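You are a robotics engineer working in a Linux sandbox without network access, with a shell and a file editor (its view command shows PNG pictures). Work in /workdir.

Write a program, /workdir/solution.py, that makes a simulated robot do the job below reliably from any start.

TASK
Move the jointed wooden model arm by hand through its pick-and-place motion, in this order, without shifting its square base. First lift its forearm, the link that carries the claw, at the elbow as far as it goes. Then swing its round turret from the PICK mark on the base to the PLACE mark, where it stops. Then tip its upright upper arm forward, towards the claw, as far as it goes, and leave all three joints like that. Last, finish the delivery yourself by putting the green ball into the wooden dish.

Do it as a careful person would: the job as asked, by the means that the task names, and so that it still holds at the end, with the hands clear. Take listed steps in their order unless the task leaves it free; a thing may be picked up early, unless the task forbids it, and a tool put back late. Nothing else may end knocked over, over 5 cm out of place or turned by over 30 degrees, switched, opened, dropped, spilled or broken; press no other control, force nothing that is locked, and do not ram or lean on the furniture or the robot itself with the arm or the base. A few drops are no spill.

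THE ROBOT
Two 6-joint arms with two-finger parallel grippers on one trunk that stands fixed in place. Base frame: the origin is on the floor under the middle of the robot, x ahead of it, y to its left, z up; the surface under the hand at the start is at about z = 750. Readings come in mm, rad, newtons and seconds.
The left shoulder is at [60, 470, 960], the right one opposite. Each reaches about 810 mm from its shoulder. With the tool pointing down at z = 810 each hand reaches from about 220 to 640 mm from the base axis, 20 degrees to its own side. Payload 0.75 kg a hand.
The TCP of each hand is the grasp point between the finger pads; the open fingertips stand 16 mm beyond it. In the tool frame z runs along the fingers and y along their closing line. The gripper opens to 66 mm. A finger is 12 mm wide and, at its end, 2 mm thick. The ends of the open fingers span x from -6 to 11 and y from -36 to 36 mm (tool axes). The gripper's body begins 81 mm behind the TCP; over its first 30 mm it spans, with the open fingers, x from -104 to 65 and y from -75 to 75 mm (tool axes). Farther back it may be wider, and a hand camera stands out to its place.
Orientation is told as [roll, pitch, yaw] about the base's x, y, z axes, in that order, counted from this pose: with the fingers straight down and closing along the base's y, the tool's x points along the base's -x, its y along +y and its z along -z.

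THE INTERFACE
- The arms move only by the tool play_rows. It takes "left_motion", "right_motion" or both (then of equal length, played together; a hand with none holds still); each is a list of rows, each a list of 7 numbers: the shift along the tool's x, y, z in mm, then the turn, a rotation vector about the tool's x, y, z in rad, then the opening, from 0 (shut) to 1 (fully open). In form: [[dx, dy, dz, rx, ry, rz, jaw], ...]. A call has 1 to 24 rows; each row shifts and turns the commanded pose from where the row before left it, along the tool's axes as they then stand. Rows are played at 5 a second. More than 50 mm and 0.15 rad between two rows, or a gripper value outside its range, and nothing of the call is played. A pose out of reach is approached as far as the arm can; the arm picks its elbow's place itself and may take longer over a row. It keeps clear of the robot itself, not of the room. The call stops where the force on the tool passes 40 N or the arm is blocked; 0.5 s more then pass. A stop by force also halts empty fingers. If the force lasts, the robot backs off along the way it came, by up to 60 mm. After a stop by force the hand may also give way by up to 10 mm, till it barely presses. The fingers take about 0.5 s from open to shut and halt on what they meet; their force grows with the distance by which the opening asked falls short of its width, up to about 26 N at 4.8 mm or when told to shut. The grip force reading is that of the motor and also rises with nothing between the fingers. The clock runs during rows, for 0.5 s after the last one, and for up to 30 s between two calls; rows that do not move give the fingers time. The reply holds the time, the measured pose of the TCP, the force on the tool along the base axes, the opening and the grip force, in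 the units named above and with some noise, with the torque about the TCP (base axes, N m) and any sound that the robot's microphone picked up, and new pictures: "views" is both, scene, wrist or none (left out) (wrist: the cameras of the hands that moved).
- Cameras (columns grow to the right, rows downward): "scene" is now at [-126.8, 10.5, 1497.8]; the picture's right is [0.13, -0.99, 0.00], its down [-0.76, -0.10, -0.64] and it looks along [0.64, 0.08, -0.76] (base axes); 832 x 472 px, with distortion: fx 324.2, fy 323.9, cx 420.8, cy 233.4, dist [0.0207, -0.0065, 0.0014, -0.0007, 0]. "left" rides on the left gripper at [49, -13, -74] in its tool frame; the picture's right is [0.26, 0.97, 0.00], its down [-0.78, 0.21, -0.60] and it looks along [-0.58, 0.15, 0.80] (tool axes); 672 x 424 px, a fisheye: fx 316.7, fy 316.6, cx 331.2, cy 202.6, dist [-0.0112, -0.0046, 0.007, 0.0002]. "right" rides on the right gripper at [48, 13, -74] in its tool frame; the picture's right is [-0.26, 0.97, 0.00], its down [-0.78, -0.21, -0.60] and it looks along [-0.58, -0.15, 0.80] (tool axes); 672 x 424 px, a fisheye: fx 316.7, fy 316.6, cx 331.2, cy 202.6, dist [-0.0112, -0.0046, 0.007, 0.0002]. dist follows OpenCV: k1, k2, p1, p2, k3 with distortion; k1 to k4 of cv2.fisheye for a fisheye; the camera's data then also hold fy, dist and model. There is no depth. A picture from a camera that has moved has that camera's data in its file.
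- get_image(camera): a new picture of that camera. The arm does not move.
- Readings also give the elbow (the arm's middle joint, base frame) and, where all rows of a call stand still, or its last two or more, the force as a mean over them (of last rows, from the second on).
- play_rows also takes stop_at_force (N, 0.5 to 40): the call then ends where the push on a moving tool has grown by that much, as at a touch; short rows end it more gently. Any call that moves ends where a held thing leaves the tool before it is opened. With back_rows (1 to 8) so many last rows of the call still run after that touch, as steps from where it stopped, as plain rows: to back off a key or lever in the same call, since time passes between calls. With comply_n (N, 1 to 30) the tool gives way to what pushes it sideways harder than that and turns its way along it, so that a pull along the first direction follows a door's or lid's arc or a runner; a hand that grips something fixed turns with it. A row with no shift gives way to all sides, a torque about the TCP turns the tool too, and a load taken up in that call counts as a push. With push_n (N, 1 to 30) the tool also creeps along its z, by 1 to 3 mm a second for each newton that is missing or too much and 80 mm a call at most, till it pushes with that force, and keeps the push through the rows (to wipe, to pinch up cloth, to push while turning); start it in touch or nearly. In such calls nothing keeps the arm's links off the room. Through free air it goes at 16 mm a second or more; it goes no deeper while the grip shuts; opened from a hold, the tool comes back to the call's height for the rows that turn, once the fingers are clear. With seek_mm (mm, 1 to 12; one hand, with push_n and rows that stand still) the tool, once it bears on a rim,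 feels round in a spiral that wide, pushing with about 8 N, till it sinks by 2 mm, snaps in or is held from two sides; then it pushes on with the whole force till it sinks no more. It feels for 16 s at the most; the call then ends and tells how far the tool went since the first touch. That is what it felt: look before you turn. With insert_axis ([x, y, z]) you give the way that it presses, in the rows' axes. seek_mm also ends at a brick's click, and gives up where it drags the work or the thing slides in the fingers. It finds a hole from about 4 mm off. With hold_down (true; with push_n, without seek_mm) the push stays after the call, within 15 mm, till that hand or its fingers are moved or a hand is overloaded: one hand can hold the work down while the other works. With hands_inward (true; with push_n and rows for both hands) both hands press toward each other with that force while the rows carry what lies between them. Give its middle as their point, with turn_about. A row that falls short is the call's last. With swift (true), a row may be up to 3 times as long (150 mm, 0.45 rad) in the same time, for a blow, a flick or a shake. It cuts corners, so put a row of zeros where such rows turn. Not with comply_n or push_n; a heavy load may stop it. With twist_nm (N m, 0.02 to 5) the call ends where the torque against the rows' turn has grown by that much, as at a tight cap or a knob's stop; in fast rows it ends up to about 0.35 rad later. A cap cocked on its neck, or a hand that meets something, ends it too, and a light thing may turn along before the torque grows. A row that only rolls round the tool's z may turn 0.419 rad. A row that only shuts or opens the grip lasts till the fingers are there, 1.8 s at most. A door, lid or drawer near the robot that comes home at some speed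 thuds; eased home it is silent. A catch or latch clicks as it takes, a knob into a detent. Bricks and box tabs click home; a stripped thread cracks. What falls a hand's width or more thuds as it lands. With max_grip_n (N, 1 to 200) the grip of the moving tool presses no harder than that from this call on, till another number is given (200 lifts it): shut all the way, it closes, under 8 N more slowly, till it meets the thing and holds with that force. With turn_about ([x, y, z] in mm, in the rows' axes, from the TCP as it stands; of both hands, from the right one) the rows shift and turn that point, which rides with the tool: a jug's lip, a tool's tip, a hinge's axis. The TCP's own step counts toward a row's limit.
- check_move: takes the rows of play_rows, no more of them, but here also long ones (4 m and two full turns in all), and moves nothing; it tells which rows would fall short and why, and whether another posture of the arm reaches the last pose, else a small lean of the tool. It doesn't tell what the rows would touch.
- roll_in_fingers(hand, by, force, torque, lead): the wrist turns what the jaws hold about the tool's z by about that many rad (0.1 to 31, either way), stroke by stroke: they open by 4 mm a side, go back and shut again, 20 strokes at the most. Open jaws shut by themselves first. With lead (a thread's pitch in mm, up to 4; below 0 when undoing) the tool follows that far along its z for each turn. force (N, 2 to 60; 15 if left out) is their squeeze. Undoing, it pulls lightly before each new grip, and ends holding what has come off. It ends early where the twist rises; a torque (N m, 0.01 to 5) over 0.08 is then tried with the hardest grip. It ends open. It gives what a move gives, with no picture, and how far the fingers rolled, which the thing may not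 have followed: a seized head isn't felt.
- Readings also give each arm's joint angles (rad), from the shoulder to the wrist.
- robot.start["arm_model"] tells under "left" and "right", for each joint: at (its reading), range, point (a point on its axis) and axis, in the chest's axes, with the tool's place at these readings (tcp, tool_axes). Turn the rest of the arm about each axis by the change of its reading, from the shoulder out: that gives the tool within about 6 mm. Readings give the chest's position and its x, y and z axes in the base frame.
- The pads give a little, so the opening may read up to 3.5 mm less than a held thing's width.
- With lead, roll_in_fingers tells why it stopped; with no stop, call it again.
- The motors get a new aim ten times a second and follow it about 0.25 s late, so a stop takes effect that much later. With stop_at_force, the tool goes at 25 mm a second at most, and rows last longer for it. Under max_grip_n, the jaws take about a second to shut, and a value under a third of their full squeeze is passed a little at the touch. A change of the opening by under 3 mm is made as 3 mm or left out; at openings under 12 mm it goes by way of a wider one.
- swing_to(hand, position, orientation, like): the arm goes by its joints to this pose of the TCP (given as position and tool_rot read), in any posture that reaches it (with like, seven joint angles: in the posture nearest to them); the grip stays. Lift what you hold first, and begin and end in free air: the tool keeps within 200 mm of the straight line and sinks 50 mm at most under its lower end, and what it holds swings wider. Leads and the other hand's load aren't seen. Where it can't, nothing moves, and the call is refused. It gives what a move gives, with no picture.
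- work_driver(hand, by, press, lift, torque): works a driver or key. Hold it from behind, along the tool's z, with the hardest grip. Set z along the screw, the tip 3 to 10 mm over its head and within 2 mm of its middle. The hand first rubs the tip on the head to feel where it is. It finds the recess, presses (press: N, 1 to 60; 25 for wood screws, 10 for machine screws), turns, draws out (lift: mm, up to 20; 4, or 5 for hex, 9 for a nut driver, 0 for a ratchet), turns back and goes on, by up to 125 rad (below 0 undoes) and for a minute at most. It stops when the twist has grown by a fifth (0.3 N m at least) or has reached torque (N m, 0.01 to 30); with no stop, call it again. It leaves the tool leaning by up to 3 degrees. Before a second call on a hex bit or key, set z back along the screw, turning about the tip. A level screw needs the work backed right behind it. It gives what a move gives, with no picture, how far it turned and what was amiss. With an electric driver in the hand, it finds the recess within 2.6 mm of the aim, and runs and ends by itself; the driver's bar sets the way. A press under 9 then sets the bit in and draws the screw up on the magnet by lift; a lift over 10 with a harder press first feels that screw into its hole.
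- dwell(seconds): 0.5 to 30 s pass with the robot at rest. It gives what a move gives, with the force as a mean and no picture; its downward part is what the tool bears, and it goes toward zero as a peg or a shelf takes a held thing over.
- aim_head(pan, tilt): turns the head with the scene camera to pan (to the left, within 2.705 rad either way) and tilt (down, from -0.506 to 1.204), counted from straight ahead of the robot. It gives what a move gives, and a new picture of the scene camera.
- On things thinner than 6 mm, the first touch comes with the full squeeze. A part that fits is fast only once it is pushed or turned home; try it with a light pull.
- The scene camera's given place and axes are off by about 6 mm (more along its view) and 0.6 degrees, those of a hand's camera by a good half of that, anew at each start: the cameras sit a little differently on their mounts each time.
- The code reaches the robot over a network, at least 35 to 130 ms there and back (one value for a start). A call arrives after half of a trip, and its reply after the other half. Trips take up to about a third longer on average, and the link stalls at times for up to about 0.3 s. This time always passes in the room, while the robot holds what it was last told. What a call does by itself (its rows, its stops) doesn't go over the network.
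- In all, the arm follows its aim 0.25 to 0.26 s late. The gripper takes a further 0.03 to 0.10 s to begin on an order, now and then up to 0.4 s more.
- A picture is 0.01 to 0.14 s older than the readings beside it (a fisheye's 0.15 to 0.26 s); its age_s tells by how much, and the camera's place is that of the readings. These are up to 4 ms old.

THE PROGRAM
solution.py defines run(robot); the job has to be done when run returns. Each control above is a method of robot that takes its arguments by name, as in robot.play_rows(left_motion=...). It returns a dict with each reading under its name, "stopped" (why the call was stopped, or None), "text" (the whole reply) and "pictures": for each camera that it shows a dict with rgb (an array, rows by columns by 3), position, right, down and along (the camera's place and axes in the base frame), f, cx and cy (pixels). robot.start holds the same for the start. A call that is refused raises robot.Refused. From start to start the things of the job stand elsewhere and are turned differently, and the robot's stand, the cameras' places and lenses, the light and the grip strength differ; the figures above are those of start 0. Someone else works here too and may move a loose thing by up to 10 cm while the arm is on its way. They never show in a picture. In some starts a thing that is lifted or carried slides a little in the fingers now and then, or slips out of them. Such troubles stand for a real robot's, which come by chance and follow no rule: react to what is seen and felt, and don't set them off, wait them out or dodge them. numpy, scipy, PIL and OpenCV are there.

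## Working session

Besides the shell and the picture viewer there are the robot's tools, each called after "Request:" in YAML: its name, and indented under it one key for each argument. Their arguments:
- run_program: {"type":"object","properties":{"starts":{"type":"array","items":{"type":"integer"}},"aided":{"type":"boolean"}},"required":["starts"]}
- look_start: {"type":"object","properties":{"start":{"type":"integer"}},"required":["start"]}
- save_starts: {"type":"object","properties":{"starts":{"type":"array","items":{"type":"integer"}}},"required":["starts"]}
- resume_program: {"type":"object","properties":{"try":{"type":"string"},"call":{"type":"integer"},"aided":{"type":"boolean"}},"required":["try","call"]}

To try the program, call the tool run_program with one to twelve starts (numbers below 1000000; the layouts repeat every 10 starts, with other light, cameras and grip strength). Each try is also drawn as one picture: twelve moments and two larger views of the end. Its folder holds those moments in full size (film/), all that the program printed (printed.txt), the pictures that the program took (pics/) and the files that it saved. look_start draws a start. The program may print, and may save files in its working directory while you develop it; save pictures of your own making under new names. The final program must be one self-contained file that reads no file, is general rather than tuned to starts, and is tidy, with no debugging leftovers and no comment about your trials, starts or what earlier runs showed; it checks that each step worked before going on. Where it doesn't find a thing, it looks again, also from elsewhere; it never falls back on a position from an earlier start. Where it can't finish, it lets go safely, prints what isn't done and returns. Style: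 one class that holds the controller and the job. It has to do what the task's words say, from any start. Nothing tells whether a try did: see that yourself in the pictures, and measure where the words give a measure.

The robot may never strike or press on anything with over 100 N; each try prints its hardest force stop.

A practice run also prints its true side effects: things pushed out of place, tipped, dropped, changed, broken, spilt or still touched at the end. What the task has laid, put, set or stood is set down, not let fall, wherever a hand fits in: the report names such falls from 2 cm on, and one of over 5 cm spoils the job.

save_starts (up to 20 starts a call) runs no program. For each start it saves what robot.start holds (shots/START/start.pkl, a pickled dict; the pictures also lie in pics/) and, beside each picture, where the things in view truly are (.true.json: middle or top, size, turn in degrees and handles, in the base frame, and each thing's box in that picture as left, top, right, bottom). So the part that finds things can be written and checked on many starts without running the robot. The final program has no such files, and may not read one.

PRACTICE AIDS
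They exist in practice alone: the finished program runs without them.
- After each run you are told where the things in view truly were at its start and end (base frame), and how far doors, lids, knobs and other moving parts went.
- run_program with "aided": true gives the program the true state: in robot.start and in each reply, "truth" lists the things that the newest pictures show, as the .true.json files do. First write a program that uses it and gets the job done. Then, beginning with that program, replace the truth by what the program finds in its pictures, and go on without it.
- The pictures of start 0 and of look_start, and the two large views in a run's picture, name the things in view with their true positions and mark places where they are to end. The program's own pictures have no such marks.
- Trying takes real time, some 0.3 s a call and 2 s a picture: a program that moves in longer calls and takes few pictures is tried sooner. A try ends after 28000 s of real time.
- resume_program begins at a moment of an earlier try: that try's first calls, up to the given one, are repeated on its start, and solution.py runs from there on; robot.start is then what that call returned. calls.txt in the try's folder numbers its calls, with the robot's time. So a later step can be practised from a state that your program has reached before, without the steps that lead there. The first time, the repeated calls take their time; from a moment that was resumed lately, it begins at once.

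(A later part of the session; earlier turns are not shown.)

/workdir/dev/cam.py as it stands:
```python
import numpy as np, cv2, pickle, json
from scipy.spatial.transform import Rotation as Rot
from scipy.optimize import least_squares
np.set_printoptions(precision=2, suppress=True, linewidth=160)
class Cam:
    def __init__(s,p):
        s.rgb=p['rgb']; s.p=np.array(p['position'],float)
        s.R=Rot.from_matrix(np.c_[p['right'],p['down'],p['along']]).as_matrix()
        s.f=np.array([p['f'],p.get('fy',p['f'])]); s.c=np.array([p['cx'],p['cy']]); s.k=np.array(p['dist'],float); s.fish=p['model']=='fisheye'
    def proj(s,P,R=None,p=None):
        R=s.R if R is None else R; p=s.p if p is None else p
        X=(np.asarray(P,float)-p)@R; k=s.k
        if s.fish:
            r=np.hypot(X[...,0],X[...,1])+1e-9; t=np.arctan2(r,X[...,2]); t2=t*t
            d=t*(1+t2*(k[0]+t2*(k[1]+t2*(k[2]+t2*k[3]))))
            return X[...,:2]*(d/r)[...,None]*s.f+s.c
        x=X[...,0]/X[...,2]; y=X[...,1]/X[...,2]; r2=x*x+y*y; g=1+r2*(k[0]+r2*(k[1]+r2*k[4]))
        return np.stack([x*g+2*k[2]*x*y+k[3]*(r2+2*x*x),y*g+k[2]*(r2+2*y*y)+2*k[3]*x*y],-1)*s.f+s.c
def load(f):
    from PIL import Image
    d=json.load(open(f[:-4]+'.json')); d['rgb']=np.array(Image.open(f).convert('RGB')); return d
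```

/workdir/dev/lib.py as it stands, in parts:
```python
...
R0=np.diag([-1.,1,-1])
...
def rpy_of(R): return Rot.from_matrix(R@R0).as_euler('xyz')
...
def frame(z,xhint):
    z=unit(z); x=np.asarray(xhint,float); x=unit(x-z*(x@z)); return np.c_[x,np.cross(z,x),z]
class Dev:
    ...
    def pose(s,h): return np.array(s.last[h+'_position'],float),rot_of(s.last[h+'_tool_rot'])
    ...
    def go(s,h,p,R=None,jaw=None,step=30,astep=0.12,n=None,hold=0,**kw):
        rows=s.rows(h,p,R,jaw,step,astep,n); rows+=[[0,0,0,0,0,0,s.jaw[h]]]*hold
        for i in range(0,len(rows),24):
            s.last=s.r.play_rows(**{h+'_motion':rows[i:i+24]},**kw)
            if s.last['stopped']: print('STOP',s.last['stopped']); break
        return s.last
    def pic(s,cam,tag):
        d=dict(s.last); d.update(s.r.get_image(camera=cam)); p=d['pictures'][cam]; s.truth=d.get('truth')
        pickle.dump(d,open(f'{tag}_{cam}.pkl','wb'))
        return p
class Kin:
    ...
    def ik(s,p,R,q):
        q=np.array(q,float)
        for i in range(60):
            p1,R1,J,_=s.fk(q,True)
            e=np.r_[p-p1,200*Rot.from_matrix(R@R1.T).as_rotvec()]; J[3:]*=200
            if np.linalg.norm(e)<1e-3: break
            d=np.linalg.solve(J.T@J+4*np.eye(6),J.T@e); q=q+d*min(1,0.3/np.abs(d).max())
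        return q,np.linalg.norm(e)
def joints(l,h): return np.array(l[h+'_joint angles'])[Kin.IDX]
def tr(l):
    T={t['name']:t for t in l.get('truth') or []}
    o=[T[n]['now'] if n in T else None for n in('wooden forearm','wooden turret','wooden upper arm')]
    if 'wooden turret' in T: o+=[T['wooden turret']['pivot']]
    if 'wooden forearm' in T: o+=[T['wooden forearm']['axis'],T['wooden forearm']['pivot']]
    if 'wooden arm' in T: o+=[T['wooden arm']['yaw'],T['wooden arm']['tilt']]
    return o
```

View /workdir/view/a.png

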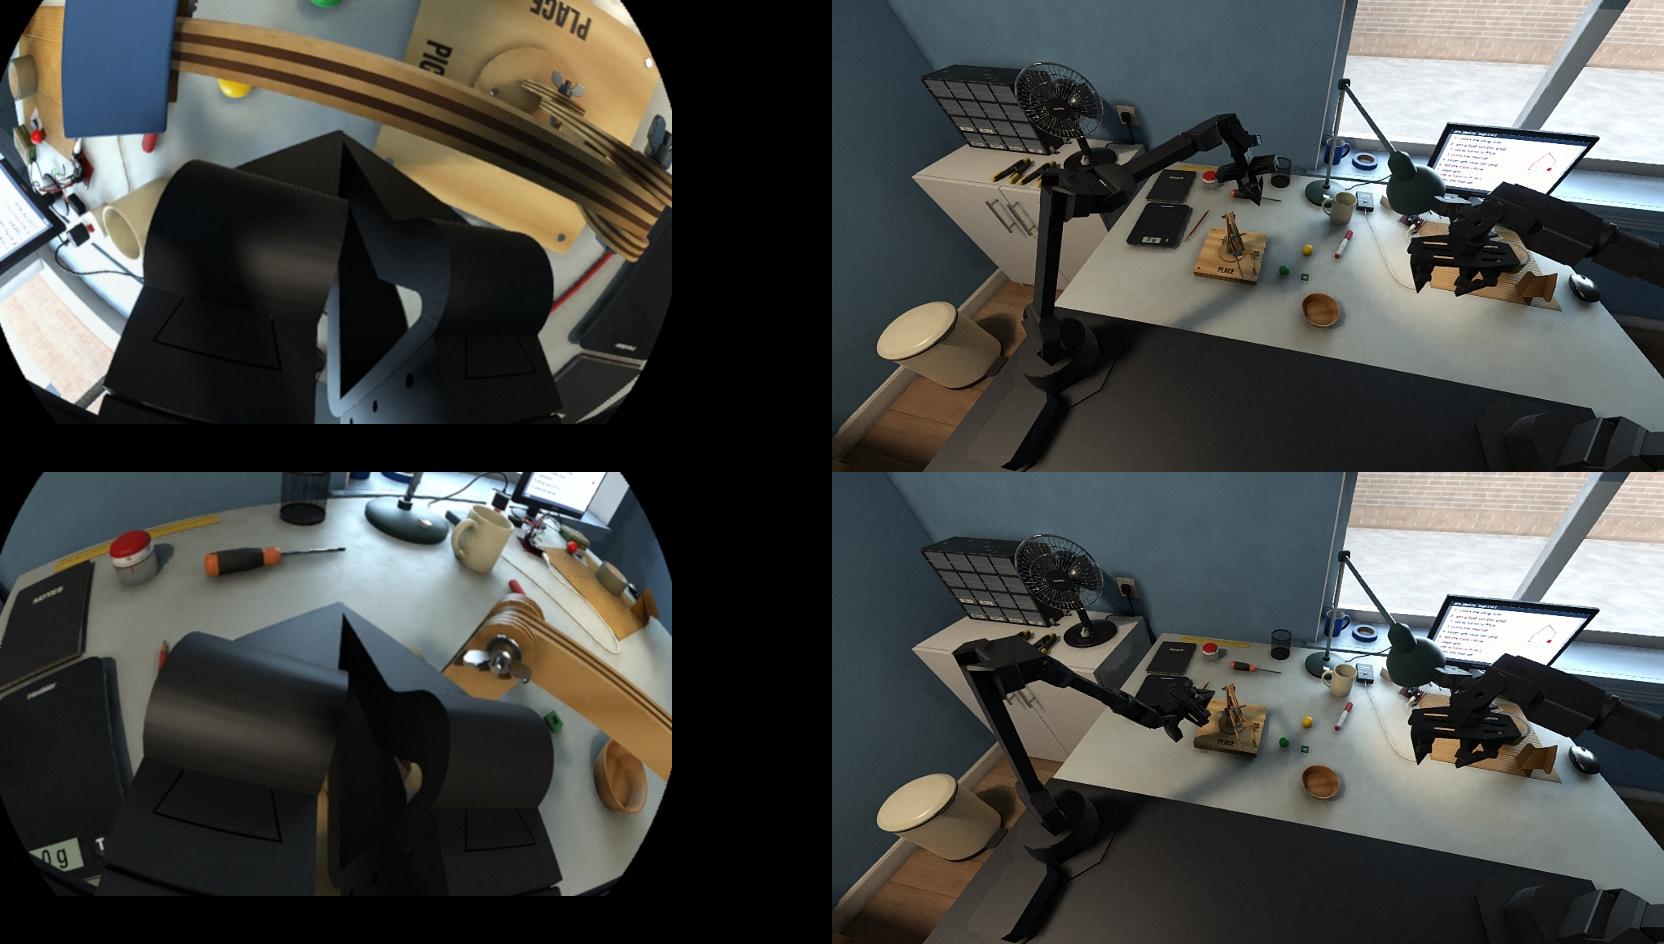

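```bash
cd /workdir; cat >> dev/lib.py <<'E'
def swing(d,K,h,p,R,q0):
    q,e=K.ik(np.array(p,float),R,q0); print('swing',np.round(q,2).tolist(),round(e,2))
    d.last=d.r.swing_to(hand=h,position=list(map(float,p)),orientation=list(map(float,rpy_of(R))),like=[float(v) for v in np.insert(q,2,0)])
    d.cmd[h]=(np.array(p,float),R)
    print([l for l in d.last['text'].split('\n') if not l.startswith(('left_','right_','chest','head'))],joints(d.last,h).tolist())
E
cat > dev/e6.py <<'E'
def run(robot):
    d=Dev(robot); h='left'; K=Kin(robot.start,h)
    def rec(tag):
        l=d.last; q=joints(l,h); qc,e=K.ik(*d.cmd[h],q)
        print(tag,np.round((qc-q)*1000),d.pose(h)[0],l['stopped'] or '',tr(l))
    B=np.array([540,160,750.])
    R=frame((1,0,0),(0,0,1))
    d.go(h,d.cmd[h][0],jaw=0)
    swing(d,K,h,B+(-110,40,190),R,[1,0.5,1.8,-1.9,1.2,-0.7]); rec('pre')
    d.go(h,B+(5,40,170)); d.pic(h,'c'); rec('in')
    P=B+(5,0,80); f=np.array([0,-1,0])
    for a in np.arange(-20,36,2.0):
        a=np.radians(a); d.go(h,P+f*87*np.sin(a)+[0,0,87*np.cos(a)]); rec(f'b{np.degrees(a):.0f}')
    d.pic('scene','d'); d.pic(h,'d')
    d.go(h,d.cmd[h][0]-60*f); rec('back')
E
cat dev/lib.py dev/e6.py > solution.py
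```

```text
(no output)
```

Request:
run_program:
  starts: [4]
  aided: true

```text
start 4: the program ran to its end; ended at 29 s after 35 calls; force stops 0; side effects: none; picture: runs/007_start4/film.png
truly, at the start (base frame, mm): wooden forearm middle [543.0, 46.0, 946.0], turned to 21.9 degrees (shut 0.0, open 50.0); wooden turret middle [540.0, 163.0, 791.0], turned to 0.0 degrees (shut 0.0, open 90.0); wooden upper arm middle [540.0, 155.0, 884.0], turned to 25.0 degrees (shut 0.0, open 25.0); green ball middle [536.0, -43.0, 766.0], turned 37.0 degrees; wooden dish top [415.0, -101.0, 754.0], turned 56.0 degrees; upper wing nut middle [523.0, 150.0, 939.0], turned to -0.0 degrees (shut 0.0, open -180.0); cardboard chute middle [555.0, -706.0, 792.0], turned -90.0 degrees; blue claw tab middle [525.0, 3.0, 952.0], turned to -6.0 degrees (shut -6.0, open 16.0); lower wing nut middle [517.0, 160.0, 830.0], turned to 0.0 degrees (shut 0.0, open -180.0); lamp shade middle [564.0, -351.0, 1126.0], turned to -1.2 degrees (shut 0.0, open -35.0); wooden arm middle [540.0, 160.0, 762.0], turned -90.0 degrees; duct tape roll middle [682.0, -694.0, 777.0], turned -90.0 degrees; computer mouse middle [610.0, -875.0, 766.0], turned -98.0 degrees
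truly, at the end (base frame, mm): wooden forearm middle [566.0, -15.0, 887.0], turned to 21.7 degrees (shut 0.0, open 50.0); wooden turret middle [544.0, 138.0, 791.0], turned to 0.0 degrees (shut 0.0, open 90.0); wooden upper arm middle [548.0, 108.0, 877.0], turned to -0.0 degrees (shut 0.0, open 25.0); green ball middle [536.0, -43.0, 766.0], turned 37.0 degrees; wooden dish top [415.0, -101.0, 754.0], turned 56.0 degrees; upper wing nut middle [534.0, 78.0, 925.0], turned to -0.4 degrees (shut 0.0, open -180.0); wooden arm middle [544.0, 135.0, 762.0], turned -83.0 degrees; pencil middle [660.0, 320.0, 754.0], turned -10.0 degrees; blue claw tab middle [553.0, -59.0, 873.0], turned to -6.0 degrees (shut -6.0, open 16.0); kitchen scale tare button middle [549.0, 388.0, 769.0], slid to -0.0 (shut 0.0, open 2.0); yellow ball middle [600.0, -80.0, 770.0], turned -90.0 degrees; yellow ball seat middle [600.0, -80.0, 752.0], turned -70.0 degrees; green ball seat middle [500.0, -80.0, 752.0], turned -90.0 degrees; kitchen scale middle [630.0, 450.0, 759.0], turned -85.0 degrees; cross screwdriver middle [850.0, 140.0, 765.0], turned -90.0 degrees; wooden dish middle [415.0, -101.0, 765.0], turned 56.0 degrees
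truly, parts that move: wooden forearm turns from 0 (shut) to 50 (open) degrees: 21.9 at the start, 21.7 to 21.9 on the way, 21.7 at the end; wooden turret turns from 0 (shut) to 90 (open) degrees: 0 at the start, 0 to 0 on the way, 0 at the end; wooden upper arm turns from 0 (shut) to 25 (open) degrees: 25 at the start, -0 to 25 on the way, -0 at the end; upper wing nut turns from 0 (shut) to -180 (open) degrees: -0 at the start, -0.4 to -0 on the way, -0.4 at the end; blue claw tab turns from -6 (shut) to 16 (open) degrees: -6 at the start, -6 to -6 on the way, -6 at the end; lower wing nut turns from 0 (shut) to -180 (open) degrees: 0 at the start, 0 to 0 on the way, -0 at the end; lamp shade turns from 0 (shut) to -35 (open) degrees: -1.2 at the start, -1.2 to -1.2 on the way, -1.2 at the end; kitchen scale tare button slides from 0 (shut) to 2 (open) mm: -0 at the start, -0 to -0 on the way, -0 at the end
.8, -0.0, 11.9, [540.0, 159.0, 777.0], [-1.0, 0.0, 0.0], [540.0, 125.0, 934.0], -90.0, 0]
b6 [  8.  -5. -19.  -6.  -1.   3.] [544.8 159.4 908.4]  [21.8, -0.0, 9.2, [540.0, 159.0, 777.0], [-1.0, 0.0, 0.0], [540.0, 120.0, 932.0], -90.0, 0]
b8 [  8.  -4. -18.  -5.  -2.   1.] [544.9 156.5 908.1]  [21.8, -0.0, 7.0, [540.0, 159.0, 777.0], [-1.0, -0.01, 0.0], [540.0, 116.0, 931.0], -90.0, 0]
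b10 [  9.  -3. -19.  -5.  -2.   2.] [544.9 153.6 907.7]  [21.8, -0.0, 4.8, [540.0, 159.0, 777.0], [-1.0, -0.01, 0.0], [540.0, 112.0, 929.0], -90.0, 0]
b12 [  9.  -2. -18.  -6.  -2.   1.] [544.9 150.4 907.5]  [21.8, -0.0, 2.7, [540.0, 158.0, 777.0], [-1.0, -0.01, 0.0], [541.0, 108.0, 927.0], -89.0, 0]
b14 [  9.  -3. -18.  -5.  -2.  -0.] [545.2 147.3 906.7]  [21.8, -0.0, 0.2, [540.0, 158.0, 777.0], [-1.0, -0.01, 0.0], [541.0, 103.0, 925.0], -89.0, 0]
b16 [  9.  -2. -15.  -6.  -2.   1.] [545.7 144.  907.6]  [21.8, -0.0, -0.0, [540.0, 156.0, 777.0], [-1.0, -0.02, 0.0], [542.0, 101.0, 925.0], -89.0, 0]
b18 [  9.   2. -17.  -5.  -2.  -0.] [545.7 141.5 908.2]  [21.8, -0.0, -0.0, [540.0, 154.0, 777.0], [-1.0, -0.04, 0.0], [542.0, 99.0, 925.0], -88.0, 0]
b20 [ 10.   4. -14.  -5.  -2.  -1.] [546.2 138.5 908.7]  [21.8, -0.0, -0.0, [541.0, 152.0, 777.0], [-1.0, -0.05, 0.0], [543.0, 97.0, 925.0], -87.0, 0]
b22 [ 10.   4. -13.  -4.  -1.  -3.] [546.9 135.6 909.1]  [21.8, -0.0, -0.0, [541.0, 149.0, 777.0], [-1.0, -0.06, 0.0], [544.0, 94.0, 925.0], -87.0, 0]
b24 [  9.   7. -15.  -4.  -2.  -2.] [546.6 132.5 909.1]  [21.8, -0.0, -0.0, [541.0, 147.0, 777.0], [-1.0, -0.07, 0.0], [545.0, 92.0, 925.0], -86.0, 0]
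b26 [ 10.   9. -15.  -2.  -4.  -5.] [546.5 129.6 908.8]  [21.7, -0.0, -0.0, [542.0, 145.0, 777.0], [-1.0, -0.08, 0.0], [546.0, 90.0, 925.0], -85.0, 0]
b28 [ 10.   9. -11.  -3.  -3.  -3.] [547.3 126.  908.7]  [21.7, -0.0, -0.0, [543.0, 142.0, 777.0], [-1.0, -0.09, 0.0], [548.0, 87.0, 925.0], -85.0, 0]
b30 [ 9. 11. -9. -4. -3. -1.] [547.  123.1 908.7]  [21.7, -0.0, -0.0, [543.0, 139.0, 777.0], [-0.99, -0.1, 0.0], [549.0, 85.0, 925.0], -84.0, 0]
b32 [  8.  12. -12.  -1.  -4.  -4.] [547.2 120.5 908.5]  [21.7, -0.0, -0.0, [544.0, 137.0, 777.0], [-0.99, -0.11, 0.0], [550.0, 83.0, 925.0], -84.0, 0]
b34 [  9.  14. -10.  -0.  -5.  -4.] [547.2 117.7 908.1]  [21.7, -0.0, -0.0, [544.0, 135.0, 777.0], [-0.99, -0.12, 0.0], [551.0, 80.0, 925.0], -83.0, 0]
back [-11. -40.   7.  -9.  11.  -6.] [541.4 167.9 880.3]  [21.7, 0.0, -0.0, [544.0, 135.0, 777.0], [-0.99, -0.12, 0.0], [551.0, 80.0, 925.0], -83.0, 0]
```

```bash
cd /workdir; head -16 runs/007_start4/printed.txt | cut -c1-190
```

```text
swing [1.01, 0.44, 2.23, -2.08, 1.32, -0.41] 0.0
solution.py:88: UserWarning: Gimbal lock detected. Setting third angle to zero since it is not possible to uniquely determine all angles.
  swing(d,K,h,B+(-110,40,190),R,[1,0.5,1.8,-1.9,1.2,-0.7]); rec('pre')
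['time: 4.3'] [1.005, 0.442, 2.22, -2.075, 1.325, -0.412]
pre [ 3. -4.  6. -7. -2. -2.] [431.1 200.8 939.5]  [21.9, 0.0, 25.0, [540.0, 160.0, 777.0], [-1.0, 0.0, 0.0], [540.0, 150.0, 939.0], -90.0, 0]
in [ -5.  -4. -16.  -8.  -8.  -2.] [540.6 201.8 914.5]  [21.9, 0.0, 25.0, [540.0, 160.0, 777.0], [-1.0, 0.0, 0.0], [540.0, 150.0, 939.0], -90.0, 0]
b-20 [  3.  -5. -12.   1.   2.  -3.] [543.3 193.4 904.6]  [21.9, 0.0, 25.0, [540.0, 160.0, 777.0], [-1.0, 0.0, 0.0], [540.0, 150.0, 939.0], -90.0, 0]
b-18 [  1.  -5. -12.   0.  -0.  -1.] [543.  190.2 905.8]  [21.9, 0.0, 25.0, [540.0, 160.0, 777.0], [-1.0, 0.0, 0.0], [540.0, 150.0, 939.0], -90.0, 0]
b-16 [  2.  -6. -14.   1.  -3.  -2.] [543.  187.4 907. ]  [21.9, 0.0, 25.0, [540.0, 160.0, 777.0], [-1.0, 0.0, 0.0], [540.0, 150.0, 939.0], -90.0, 0]
b-14 [  3.  -8. -12.   1.  -5.  -3.] [543.3 184.9 907.9]  [21.9, 0.0, 25.0, [540.0, 160.0, 777.0], [-1.0, 0.0, 0.0], [540.0, 150.0, 939.0], -90.0, 0]
b-12 [  5.  -7. -13.   1.  -5.  -2.] [543.6 182.6 908.8]  [21.9, 0.0, 25.0, [540.0, 160.0, 777.0], [-1.0, 0.0, 0.0], [540.0, 150.0, 939.0], -90.0, 0]
b-10 [  4.  -6. -13.  -0.  -6.  -3.] [544.1 180.7 909.1]  [21.9, -0.0, 25.0, [540.0, 160.0, 777.0], [-1.0, 0.0, 0.0], [540.0, 150.0, 939.0], -90.0, 0]
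b-8 [  8.  -5. -15.  -3.  -0.  -5.] [544.6 179.4 908.5]  [21.9, -0.0, 24.2, [540.0, 160.0, 777.0], [-1.0, 0.0, 0.0], [540.0, 149.0, 939.0], -90.0, 0]
b-6 [  9.  -5. -16.  -7.  -2.   1.] [544.5 177.5 908.6]  [21.9, -0.0, 22.9, [540.0, 160.0, 777.0], [-1.0, 0.0, 0.0], [540.0, 146.0, 939.0], -90.0, 0]
b-4 [  9.  -5. -17.  -7.  -3.   1.] [544.6 174.8 908.6]  [21.9, -0.0, 20.9, [540.0, 160.0, 777.0], [-1.0, 0.0, 0.0], [540.0, 142.0, 938.0], -90.0, 0]
b-2 [  9.  -4. -17.  -7.  -2.   2.] [544.6 171.4 908.6]  [21.9, -0.0, 18.5, [540.0, 160.0, 777.0], [-1.0, 0.0, 0.0], [540.0, 138.0, 937.0], -90.0, 0]
```

```bash
cd /workdir; cat > dev/fit.py <<'E'
import numpy as np, cv2
from scipy.spatial.transform import Rotation as Rot
from scipy.ndimage import map_coordinates
from cam import Cam, load
def ry(a): return Rot.from_euler('y',a,degrees=True).as_matrix()
def rz(a): return Rot.from_euler('z',a,degrees=True).as_matrix()
def rounded(corners,r,n=16):
    a=np.arange(n)*2*np.pi/n
    P=(np.array(corners,float)[:,None]+r*np.c_[np.cos(a),np.sin(a)]).reshape(-1,2)
    return P[cv2.convexHull(P.astype(np.float32),returnPoints=False).ravel()]
DIM=dict(z0=3,z1=24,ur=11,uy=11,fr=9,fy=4.5,cr=16,cy=18)
def parts(D=DIM):
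    def claw(u,v): return [(140.5+a*0.643+b*0.766,-7.5-a*0.766+b*0.643) for a in u for b in v]
    return [(0,2,rounded([(-92,-92),(92,-92),(92,92),(-92,92)],8),D['z0'],D['z1']),
     (1,2,rounded([(0,0)],45,24),25,31),
     (1,2,rounded([(-34,0)],6,12),31,81),
     (1,1,np.r_[rounded([(0,80)],D['cr']),[(-D['cr'],31),(D['cr'],31)]],-D['cy'],D['cy']),
     (2,1,rounded([(0,0),(0,110)],D['ur']),-D['uy'],D['uy']),
     (3,1,rounded([(0,0),(135,0)],D['fr']),-D['fy'],D['fy']),
     (3,1,np.array(claw((-35,65),(-4,18))),-24,24)]
class Model:
    def __init__(s,P=None,step=4,skip=(6,)):
        s.solids=[];S=[]
        for k,(link,ax,poly,lo,hi) in enumerate(P or parts()):
            poly=poly[cv2.convexHull(poly.astype(np.float32),returnPoints=False).ravel()]
            up=lambda v,h:np.insert(np.asarray(v,float),ax,h,axis=-1)
            d=np.roll(poly,-1,0)-poly; L=np.linalg.norm(d,axis=1); t=d/L[:,None]; n=np.c_[t[:,1],-t[:,0]]
            n*=np.sign(((poly-poly.mean(0))*n).sum(1))[:,None]; e=np.eye(3)[ax]
            s.solids.append((link,np.r_[up(n,0),[e,-e]],np.r_[(n*poly).sum(1),hi,-lo]))
            if k in skip: continue
            for i in range(len(poly)):
                m=max(1,int(L[i]/step))
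                for u in (np.arange(m)+.5)/m:
                    for h,sg in((lo,-1),(hi,1)): S.append((link,k,up(poly[i]+u*d[i],h),up(t[i],0),up(n[i],0),sg*e))
                m=max(1,int((hi-lo)/step))
                for u in (np.arange(m)+.5)/m: S.append((link,k,up(poly[i],lo+u*(hi-lo)),e,up(n[i],0),up(n[i-1],0)))
        s.link,s.part,s.P,s.T,s.N1,s.N2=[np.array(x) for x in zip(*S)]
    @staticmethod
    def frames(j):
        turret,lean,lift=j
        R1=rz(-turret); R2=R1@ry(lean); t2=np.array([0,0,80.])
        return np.array([np.eye(3),R1,R2,R2@ry(10-lift)]),np.array([0*t2,0*t2,t2,t2+110*R2[:,2]])
    def place(s,j,idx=slice(None)):
        R,t=s.frames(j); l=s.link[idx]
        return np.einsum('nij,nj->ni',R[l],s.P[idx])+t[l]
    def hits(s,j,eye,Q,far):
        R,t=s.frames(j); out=np.zeros(len(Q),bool)
        for link,N,d in s.solids:
            N=N@R[link].T; room=d-N@(eye-t[link]); rate=(Q-eye)@N.T; u=room/np.where(rate==0,1e-9,rate)
            a=np.where(rate<0,u,0).max(1); b=np.where(rate>=0,u,far).min(1)
            out|=(a<np.minimum(b,far))
        return out
    def outline(s,j,c):
        R,t=s.frames(j); R=R[s.link]; P=s.place(j); V=P-c.p
        T,N1,N2=[np.einsum('nij,nj->ni',R,x) for x in(s.T,s.N1,s.N2)]
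        k=np.flatnonzero((V*N1).sum(1)*(V*N2).sum(1)<0)
        out=np.cross(V[k],T[k]); out/=np.linalg.norm(out,axis=1)[:,None]
        out*=np.sign((out*(N1+N2)[k]).sum(1))[:,None]*np.linalg.norm(V[k],axis=1)[:,None]/c.f[0]
        ok=~(s.hits(j,c.p,P[k]+0.7*out,99)|s.hits(j,c.p,P[k]+3*out,99))&(V[k]@c.R[:,2]>0.3*np.linalg.norm(V[k],axis=1))
        k=k[ok]; uv=c.proj(P[k]); d=c.proj(P[k]+0.1*T[k])-uv; n=np.c_[d[:,1],-d[:,0]]/np.linalg.norm(d,axis=1)[:,None]
        n*=np.sign(((c.proj(P[k]+out[ok])-uv)*n).sum(1))[:,None]
        H,W=c.rgb.shape[:2]; ok=(uv>4).all(1)&(uv<(W-5,H-5)).all(1)
        return k[ok],uv[ok],n[ok]
def prep(c):
    c.im=cv2.GaussianBlur(c.rgb.astype(np.float32),(0,0),0.7)
    c.wood=np.clip((c.im[...,0]-c.im[...,2])/(c.im.sum(2)+30),0.03,0.22)
def sample(im,uv):
    return cv2.remap(im,uv[...,0].astype(np.float32),uv[...,1].astype(np.float32),cv2.INTER_LINEAR,borderMode=cv2.BORDER_REPLICATE)
def edges(c,uv,n,reach):
    o=np.arange(-reach-4,reach+4.1,0.5); pts=uv[:,None]+o[:,None]*n[:,None]
    w=sample(c.wood,pts); im=sample(c.im,pts)
    step=w[:,:-8]-w[:,8:]; g=np.linalg.norm(im[:,5:-3]-im[:,3:-5],axis=2); o=o[4:-4]
    sc=step*(1-0.4*np.abs(o)/(reach+2)); sc[:,:4]=sc[:,-4:]=-1
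    i=sc.argmax(1); r=np.arange(len(i)); ok=step[r,i]>0.06
    near=np.abs(np.arange(len(o))-i[:,None])<=3
    i=(g*near).argmax(1); a,b,d=g[r,i-1],g[r,i],g[r,i+1]
    off=o[i]+0.5*np.clip(0.5*(a-d)/np.minimum(a-2*b+d,-1e-6),-1,1)
    return off,ok
def fit(M,c,j,sig_j=(1,1,1),sig_r=4,sig_p=10,reach=(30,24,18,12,8,5,4,3,3,3)):
    """c.R,c.p are in the model frame; refined in place."""
    prep(c); R0,p0,j0=c.R,c.p,np.array(j,float); x=np.zeros(9); sig=np.r_[[sig_r]*3,[sig_p]*3,sig_j]
    def pose(x): return Rot.from_rotvec(np.radians(x[:3])).as_matrix()@R0,p0+x[3:6]
    for r in reach:
        c.R,c.p=pose(x); k,uv,n=M.outline(j0+x[6:],c)
        if len(k)<10: return None
        off,ok=edges(c,uv,n,r); tot=len(k); k,n,tgt=k[ok],n[ok],(uv+off[:,None]*n)[ok]
        f=lambda x:((c.proj(M.place(j0+x[6:],k),*pose(x))-tgt)*n).sum(1)
        for it in range(4):
            e=f(x); J=np.array([f(x+0.01*v)-e for v in np.eye(9)]).T/0.01
            s=max(0.6,r/6); w=1/(1+(e/s)**2)**(1 if r>4 else 2)/(2.5*s)**2
            H=J.T@(J*w[:,None])+np.diag(1/sig**2)
            x=x-np.linalg.solve(H,J.T@(w*e)+x/sig**2)
    c.R,c.p=pose(x); e=f(x)
    return dict(j=j0+x[6:],x=x,sd=np.sqrt(np.diag(np.linalg.inv(H))),good=(np.abs(e)<1.2).sum(),tot=tot,rms=np.sqrt(np.mean(e[np.abs(e)<1.2]**2)),k=k,n=n,tgt=tgt,e=e)
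def to_model(c,B,yaw=-90):
    c.R=rz(-yaw)@c.R; c.p=rz(-yaw)@(c.p-B); return c
def draw(M,c,res,scale=1.5,j=None):
    im=cv2.resize(c.rgb,None,fx=scale,fy=scale,interpolation=cv2.INTER_CUBIC)
    k,uv,n=M.outline(res['j'] if j is None else j,c)
    for u in uv: cv2.circle(im,tuple(np.round((u+.5)*scale-.5).astype(int)),1,(255,0,0),-1)
    if res:
      for u,e in zip(res['tgt'],res['e']):
        if abs(e)<1.2: cv2.circle(im,tuple(np.round((u+.5)*scale-.5).astype(int)),1,(0,255,0),-1)
    return im
E
cat > dev/g3.py <<'E'
import sys,glob,time; sys.path.insert(0,'dev')
from fit import *
from PIL import Image
M=Model(); ims=[]
for f in sorted(glob.glob('runs/002_start4/pics/0*_left.png')):
    c=to_model(Cam(load(f)),np.array([540,160,750.])); t=time.time()
    r=fit(M,c,(0,5,21.9),sig_j=(.01,.01,.01))
    print(f[-12:],r['x'][:6],r['sd'][:6],r['good'],r['tot'],round(r['rms'],2),round(time.time()-t,2))
    ims.append(draw(M,c,r,1.2))
Image.fromarray(np.r_[np.concatenate([ims[3],ims[4]],1),np.concatenate([ims[7],ims[10]],1)]).save('view/a.png')
E
python3 dev/g3.py
```

```text
000_left.png [-2.92  2.24 -2.86 -5.58  4.15  9.18] [0.21 0.21 0.3  2.47 1.82 1.25] 189 292 0.23 0.07
006_left.png [-3.07  1.83 -2.98 -5.54  2.03  8.43] [0.18 0.16 0.24 1.44 1.32 0.74] 182 278 0.3 0.07
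008_left.png [-4.61  3.58 -3.01 -9.28  1.87 -2.22] [0.13 0.15 0.18 1.19 0.85 0.52] 245 268 0.28 0.07
011_left.png [-2.28  1.21 -2.92 -4.04  6.35 15.56] [0.12 0.12 0.16 0.85 0.72 0.41] 244 284 0.29 0.06
013_left.png [ -4.24   3.7   -3.18 -12.18   1.25  -2.32] [0.15 0.19 0.21 1.31 0.94 0.5 ] 215 286 0.39 0.07
015_left.png [-3.25  1.75 -2.82 -3.7   2.92  8.58] [0.24 0.13 0.2  0.93 1.12 0.87] 185 294 0.35 0.06
018_left.png [-2.9   1.86 -2.85 -3.94  2.16  7.38] [0.27 0.14 0.19 0.8  0.68 1.31] 154 231 0.33 0.06
020_left.png [-2.78  2.98 -2.2  -4.6   2.61  7.52] [0.16 0.09 0.14 0.59 0.57 0.57] 247 308 0.36 0.07
022_left.png [-3.2   1.84 -2.8  -4.37  3.28  8.63] [0.2  0.17 0.23 1.43 1.36 0.76] 186 285 0.27 0.06
025_left.png [-3.34  0.72 -2.94 -4.58  3.42  7.22] [0.13 0.35 0.19 2.21 1.33 1.77] 249 279 0.29 0.06
027_left.png [-3.08  0.74 -2.83 -3.97  2.02  7.45] [0.1  0.25 0.2  1.08 0.92 1.31] 215 266 0.29 0.06
029_left.png [-3.11  0.67 -2.8  -4.62  2.17  6.91] [0.13 0.24 0.23 0.54 1.   1.27] 159 227 0.28 0.06
032_left.png [-3.27  0.62 -2.96 -4.83  2.39  6.2 ] [0.13 0.31 0.19 1.96 1.3  1.53] 249 279 0.32 0.07
034_left.png [ -4.44   2.85  -3.71 -11.75  -1.83  -8.63] [0.1  0.25 0.21 1.63 0.83 0.89] 156 174 0.29 0.06
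```

View /workdir/view/a.png

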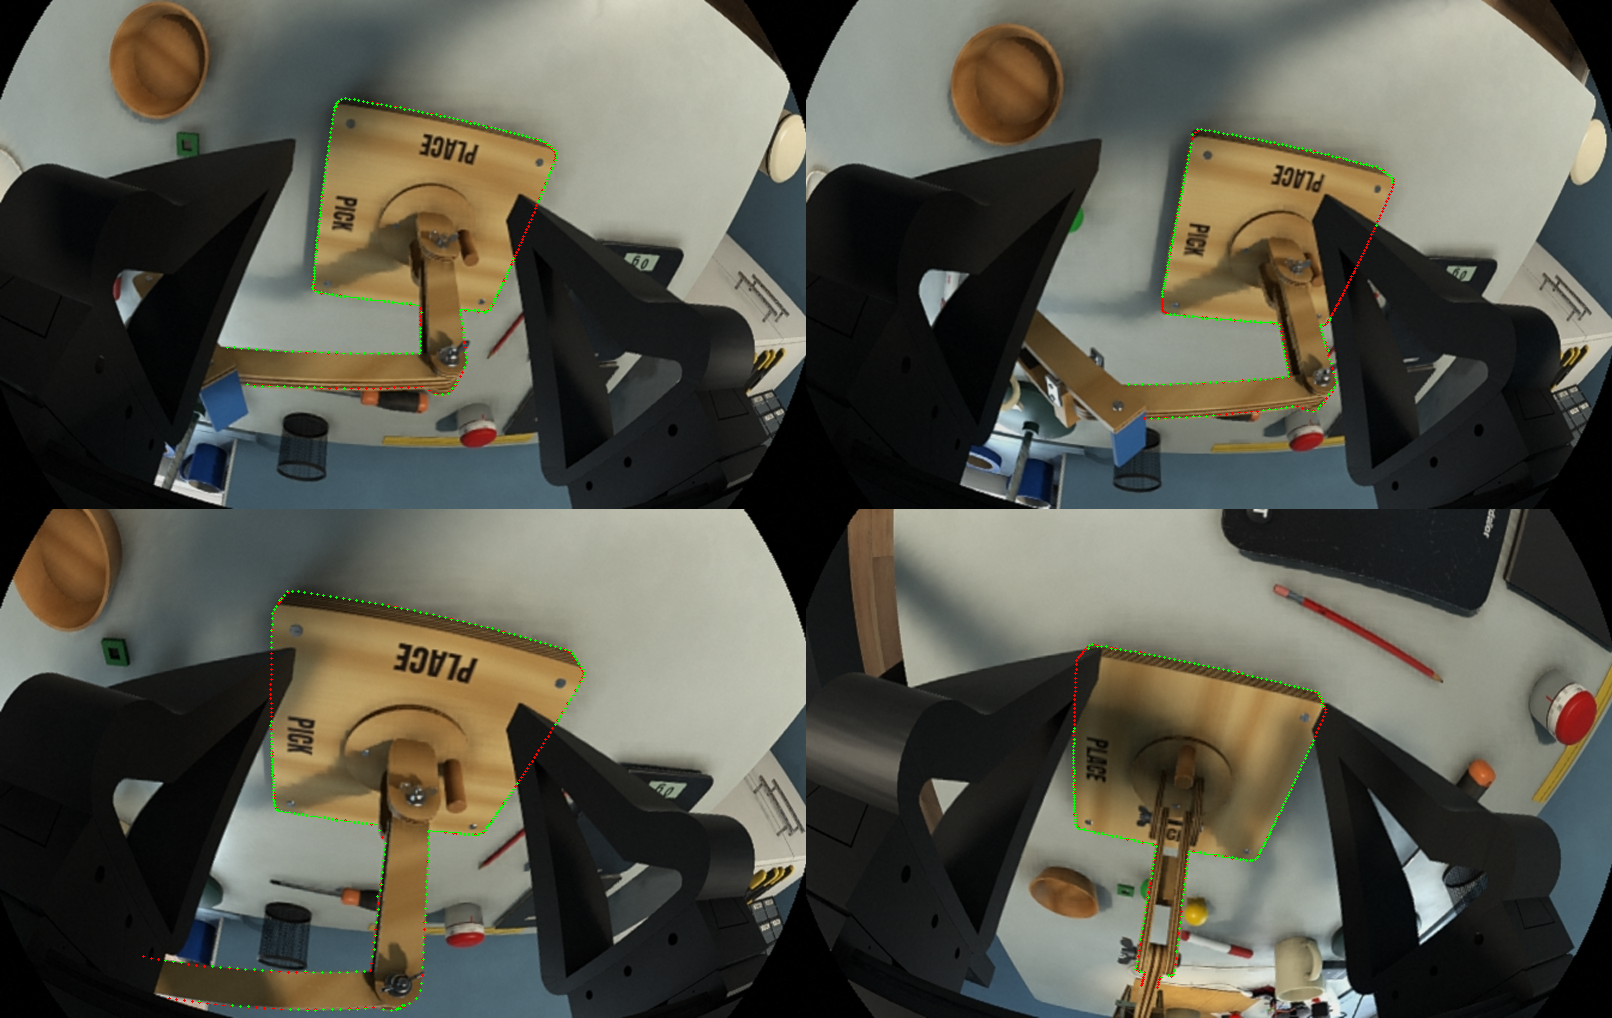

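```bash
cd /workdir; ls; ls dev runs; cat dev/lib.py; cat dev/cam.py
```

```text
dev
pics
runs
shots
solution.py
start0
view
dev:
cam.py
e1.py
e2.py
e3.py
e4.py
e5.py
e6.py
fit.py
g1.py
g2.py
g3.py
lib.py
mont.py

runs:
002_start4
003_start4
004_start4
005_start4
006_start6
007_start4
import numpy as np, pickle, cv2
from scipy.spatial.transform import Rotation as Rot
np.set_printoptions(precision=1, suppress=True, linewidth=160)
R0=np.diag([-1.,1,-1])
def rot_of(rpy): return Rot.from_euler('xyz',rpy).as_matrix()@R0
def rpy_of(R): return Rot.from_matrix(R@R0).as_euler('xyz')
def unit(v):
    v=np.asarray(v,float); return v/np.linalg.norm(v)
def frame(z,xhint):
    z=unit(z); x=np.asarray(xhint,float); x=unit(x-z*(x@z)); return np.c_[x,np.cross(z,x),z]
class Dev:
    def __init__(s,robot):
        s.r=robot; s.last=robot.start; s.n=0
        s.cmd={h:s.pose(h) for h in('left','right')}
        s.jaw={h:min(1,s.last[h+'_finger_gap']/66) for h in('left','right')}
        s.log=[]
    def pose(s,h): return np.array(s.last[h+'_position'],float),rot_of(s.last[h+'_tool_rot'])
    def show(s,h,tag=''):
        l=s.last
        print(tag,h,'t',l['time'],'p',np.array(l[h+'_position']),'cmd',s.cmd[h][0],'rpy',np.degrees(l[h+'_tool_rot']),'F',l[h+'_wrist_force'],'T',l[h+'_wrist_torque'],'gap',l[h+'_finger_gap'],l[h+'_grasp_force'],'q',l[h+'_joint angles'],'stop',l['stopped'])
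    def rows(s,h,p,R=None,jaw=None,step=30,astep=0.12,n=None):
        p0,Ra=s.cmd[h]; R=Ra if R is None else R; p=np.asarray(p,float)
        jaw=s.jaw[h] if jaw is None else jaw
        rv=Rot.from_matrix(Ra.T@R).as_rotvec()
        n=n or int(max(1,np.ceil(np.linalg.norm(p-p0)/step),np.ceil(np.linalg.norm(rv)/astep)))
        out=[];Rc=Ra
        for i in range(n):
            out.append([*map(float,Rc.T@(p-p0)/n),*map(float,rv/n),float(jaw)]); Rc=Rc@Rot.from_rotvec(rv/n).as_matrix()
        s.cmd[h]=(p,R); s.jaw[h]=jaw
        return out
    def go(s,h,p,R=None,jaw=None,step=30,astep=0.12,n=None,hold=0,**kw):
        rows=s.rows(h,p,R,jaw,step,astep,n); rows+=[[0,0,0,0,0,0,s.jaw[h]]]*hold
        for i in range(0,len(rows),24):
            s.last=s.r.play_rows(**{h+'_motion':rows[i:i+24]},**kw)
            if s.last['stopped']: print('STOP',s.last['stopped']); break
        return s.last
    def pic(s,cam,tag):
        d=dict(s.last); d.update(s.r.get_image(camera=cam)); p=d['pictures'][cam]; s.truth=d.get('truth')
        pickle.dump(d,open(f'{tag}_{cam}.pkl','wb'))
        return p
class Kin:
    IDX=[0,1,3,4,5,6]
    def __init__(s,start,h):
        m=start['arm_model'][h]; C=np.array(start['chest axes']).T; c=np.array(start['chest position'])
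        s.q0=np.array(m['at'])[s.IDX]; s.rng=np.array(m['range'])[s.IDX]
        s.pt=np.array(m['point'])[s.IDX]@C.T+c; s.ax=np.array(m['axis'])[s.IDX]@C.T; s.ax/=np.linalg.norm(s.ax,axis=1)[:,None]
        s.tcp=C@m['tcp']+c; s.Rt=Rot.from_matrix(C@np.array(m['tool_axes']).T).as_matrix()
    def fk(s,q,jac=False):
        R=np.eye(3); t=np.zeros(3); A=[];P=[]
        Rs=Rot.from_rotvec(s.ax*(np.asarray(q)-s.q0)[:,None]).as_matrix()
        for i in range(6):
            A.append(R@s.ax[i]); P.append(R@s.pt[i]+t)
            t=t+R@(s.pt[i]-Rs[i]@s.pt[i]); R=R@Rs[i]
        p=R@s.tcp+t
        if jac:
            A=np.array(A);P=np.array(P)
            return p,R@s.Rt,np.r_[np.cross(A,p-P).T,A.T],P
        return p,R@s.Rt
    def ik(s,p,R,q):
        q=np.array(q,float)
        for i in range(60):
            p1,R1,J,_=s.fk(q,True)
            e=np.r_[p-p1,200*Rot.from_matrix(R@R1.T).as_rotvec()]; J[3:]*=200
            if np.linalg.norm(e)<1e-3: break
            d=np.linalg.solve(J.T@J+4*np.eye(6),J.T@e); q=q+d*min(1,0.3/np.abs(d).max())
        return q,np.linalg.norm(e)
def joints(l,h): return np.array(l[h+'_joint angles'])[Kin.IDX]
def tr(l):
    T={t['name']:t for t in l.get('truth') or []}
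    o=[T[n]['now'] if n in T else None for n in('wooden forearm','wooden turret','wooden upper arm')]
    if 'wooden turret' in T: o+=[T['wooden turret']['pivot']]
    if 'wooden forearm' in T: o+=[T['wooden forearm']['axis'],T['wooden forearm']['pivot']]
    if 'wooden arm' in T: o+=[T['wooden arm']['yaw'],T['wooden arm']['tilt']]
    return o
def swing(d,K,h,p,R,q0):
    q,e=K.ik(np.array(p,float),R,q0); print('swing',np.round(q,2).tolist(),round(e,2))
    d.last=d.r.swing_to(hand=h,position=list(map(float,p)),orientation=list(map(float,rpy_of(R))),like=[float(v) for v in np.insert(q,2,0)])
    d.cmd[h]=(np.array(p,float),R)
    print([l for l in d.last['text'].split('\n') if not l.startswith(('left_','right_','chest','head'))],joints(d.last,h).tolist())
import numpy as np, cv2, pickle, json
from scipy.spatial.transform import Rotation as Rot
from scipy.optimize import least_squares
np.set_printoptions(precision=2, suppress=True, linewidth=160)
class Cam:
    def __init__(s,p):
        s.rgb=p['rgb']; s.p=np.array(p['position'],float)
        s.R=Rot.from_matrix(np.c_[p['right'],p['down'],p['along']]).as_matrix()
        s.f=np.array([p['f'],p.get('fy',p['f'])]); s.c=np.array([p['cx'],p['cy']]); s.k=np.array(p['dist'],float); s.fish=p['model']=='fisheye'
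    def proj(s,P,R=None,p=None):
        R=s.R if R is None else R; p=s.p if p is None else p
        X=(np.asarray(P,float)-p)@R; k=s.k
        if s.fish:
            r=np.hypot(X[...,0],X[...,1])+1e-9; t=np.arctan2(r,X[...,2]); t2=t*t
            d=t*(1+t2*(k[0]+t2*(k[1]+t2*(k[2]+t2*k[3]))))
            return X[...,:2]*(d/r)[...,None]*s.f+s.c
        x=X[...,0]/X[...,2]; y=X[...,1]/X[...,2]; r2=x*x+y*y; g=1+r2*(k[0]+r2*(k[1]+r2*k[4]))
        return np.stack([x*g+2*k[2]*x*y+k[3]*(r2+2*x*x),y*g+k[2]*(r2+2*y*y)+2*k[3]*x*y],-1)*s.f+s.c
def load(f):
    from PIL import Image
    d=json.load(open(f[:-4]+'.json')); d['rgb']=np.array(Image.open(f).convert('RGB')); return d
```

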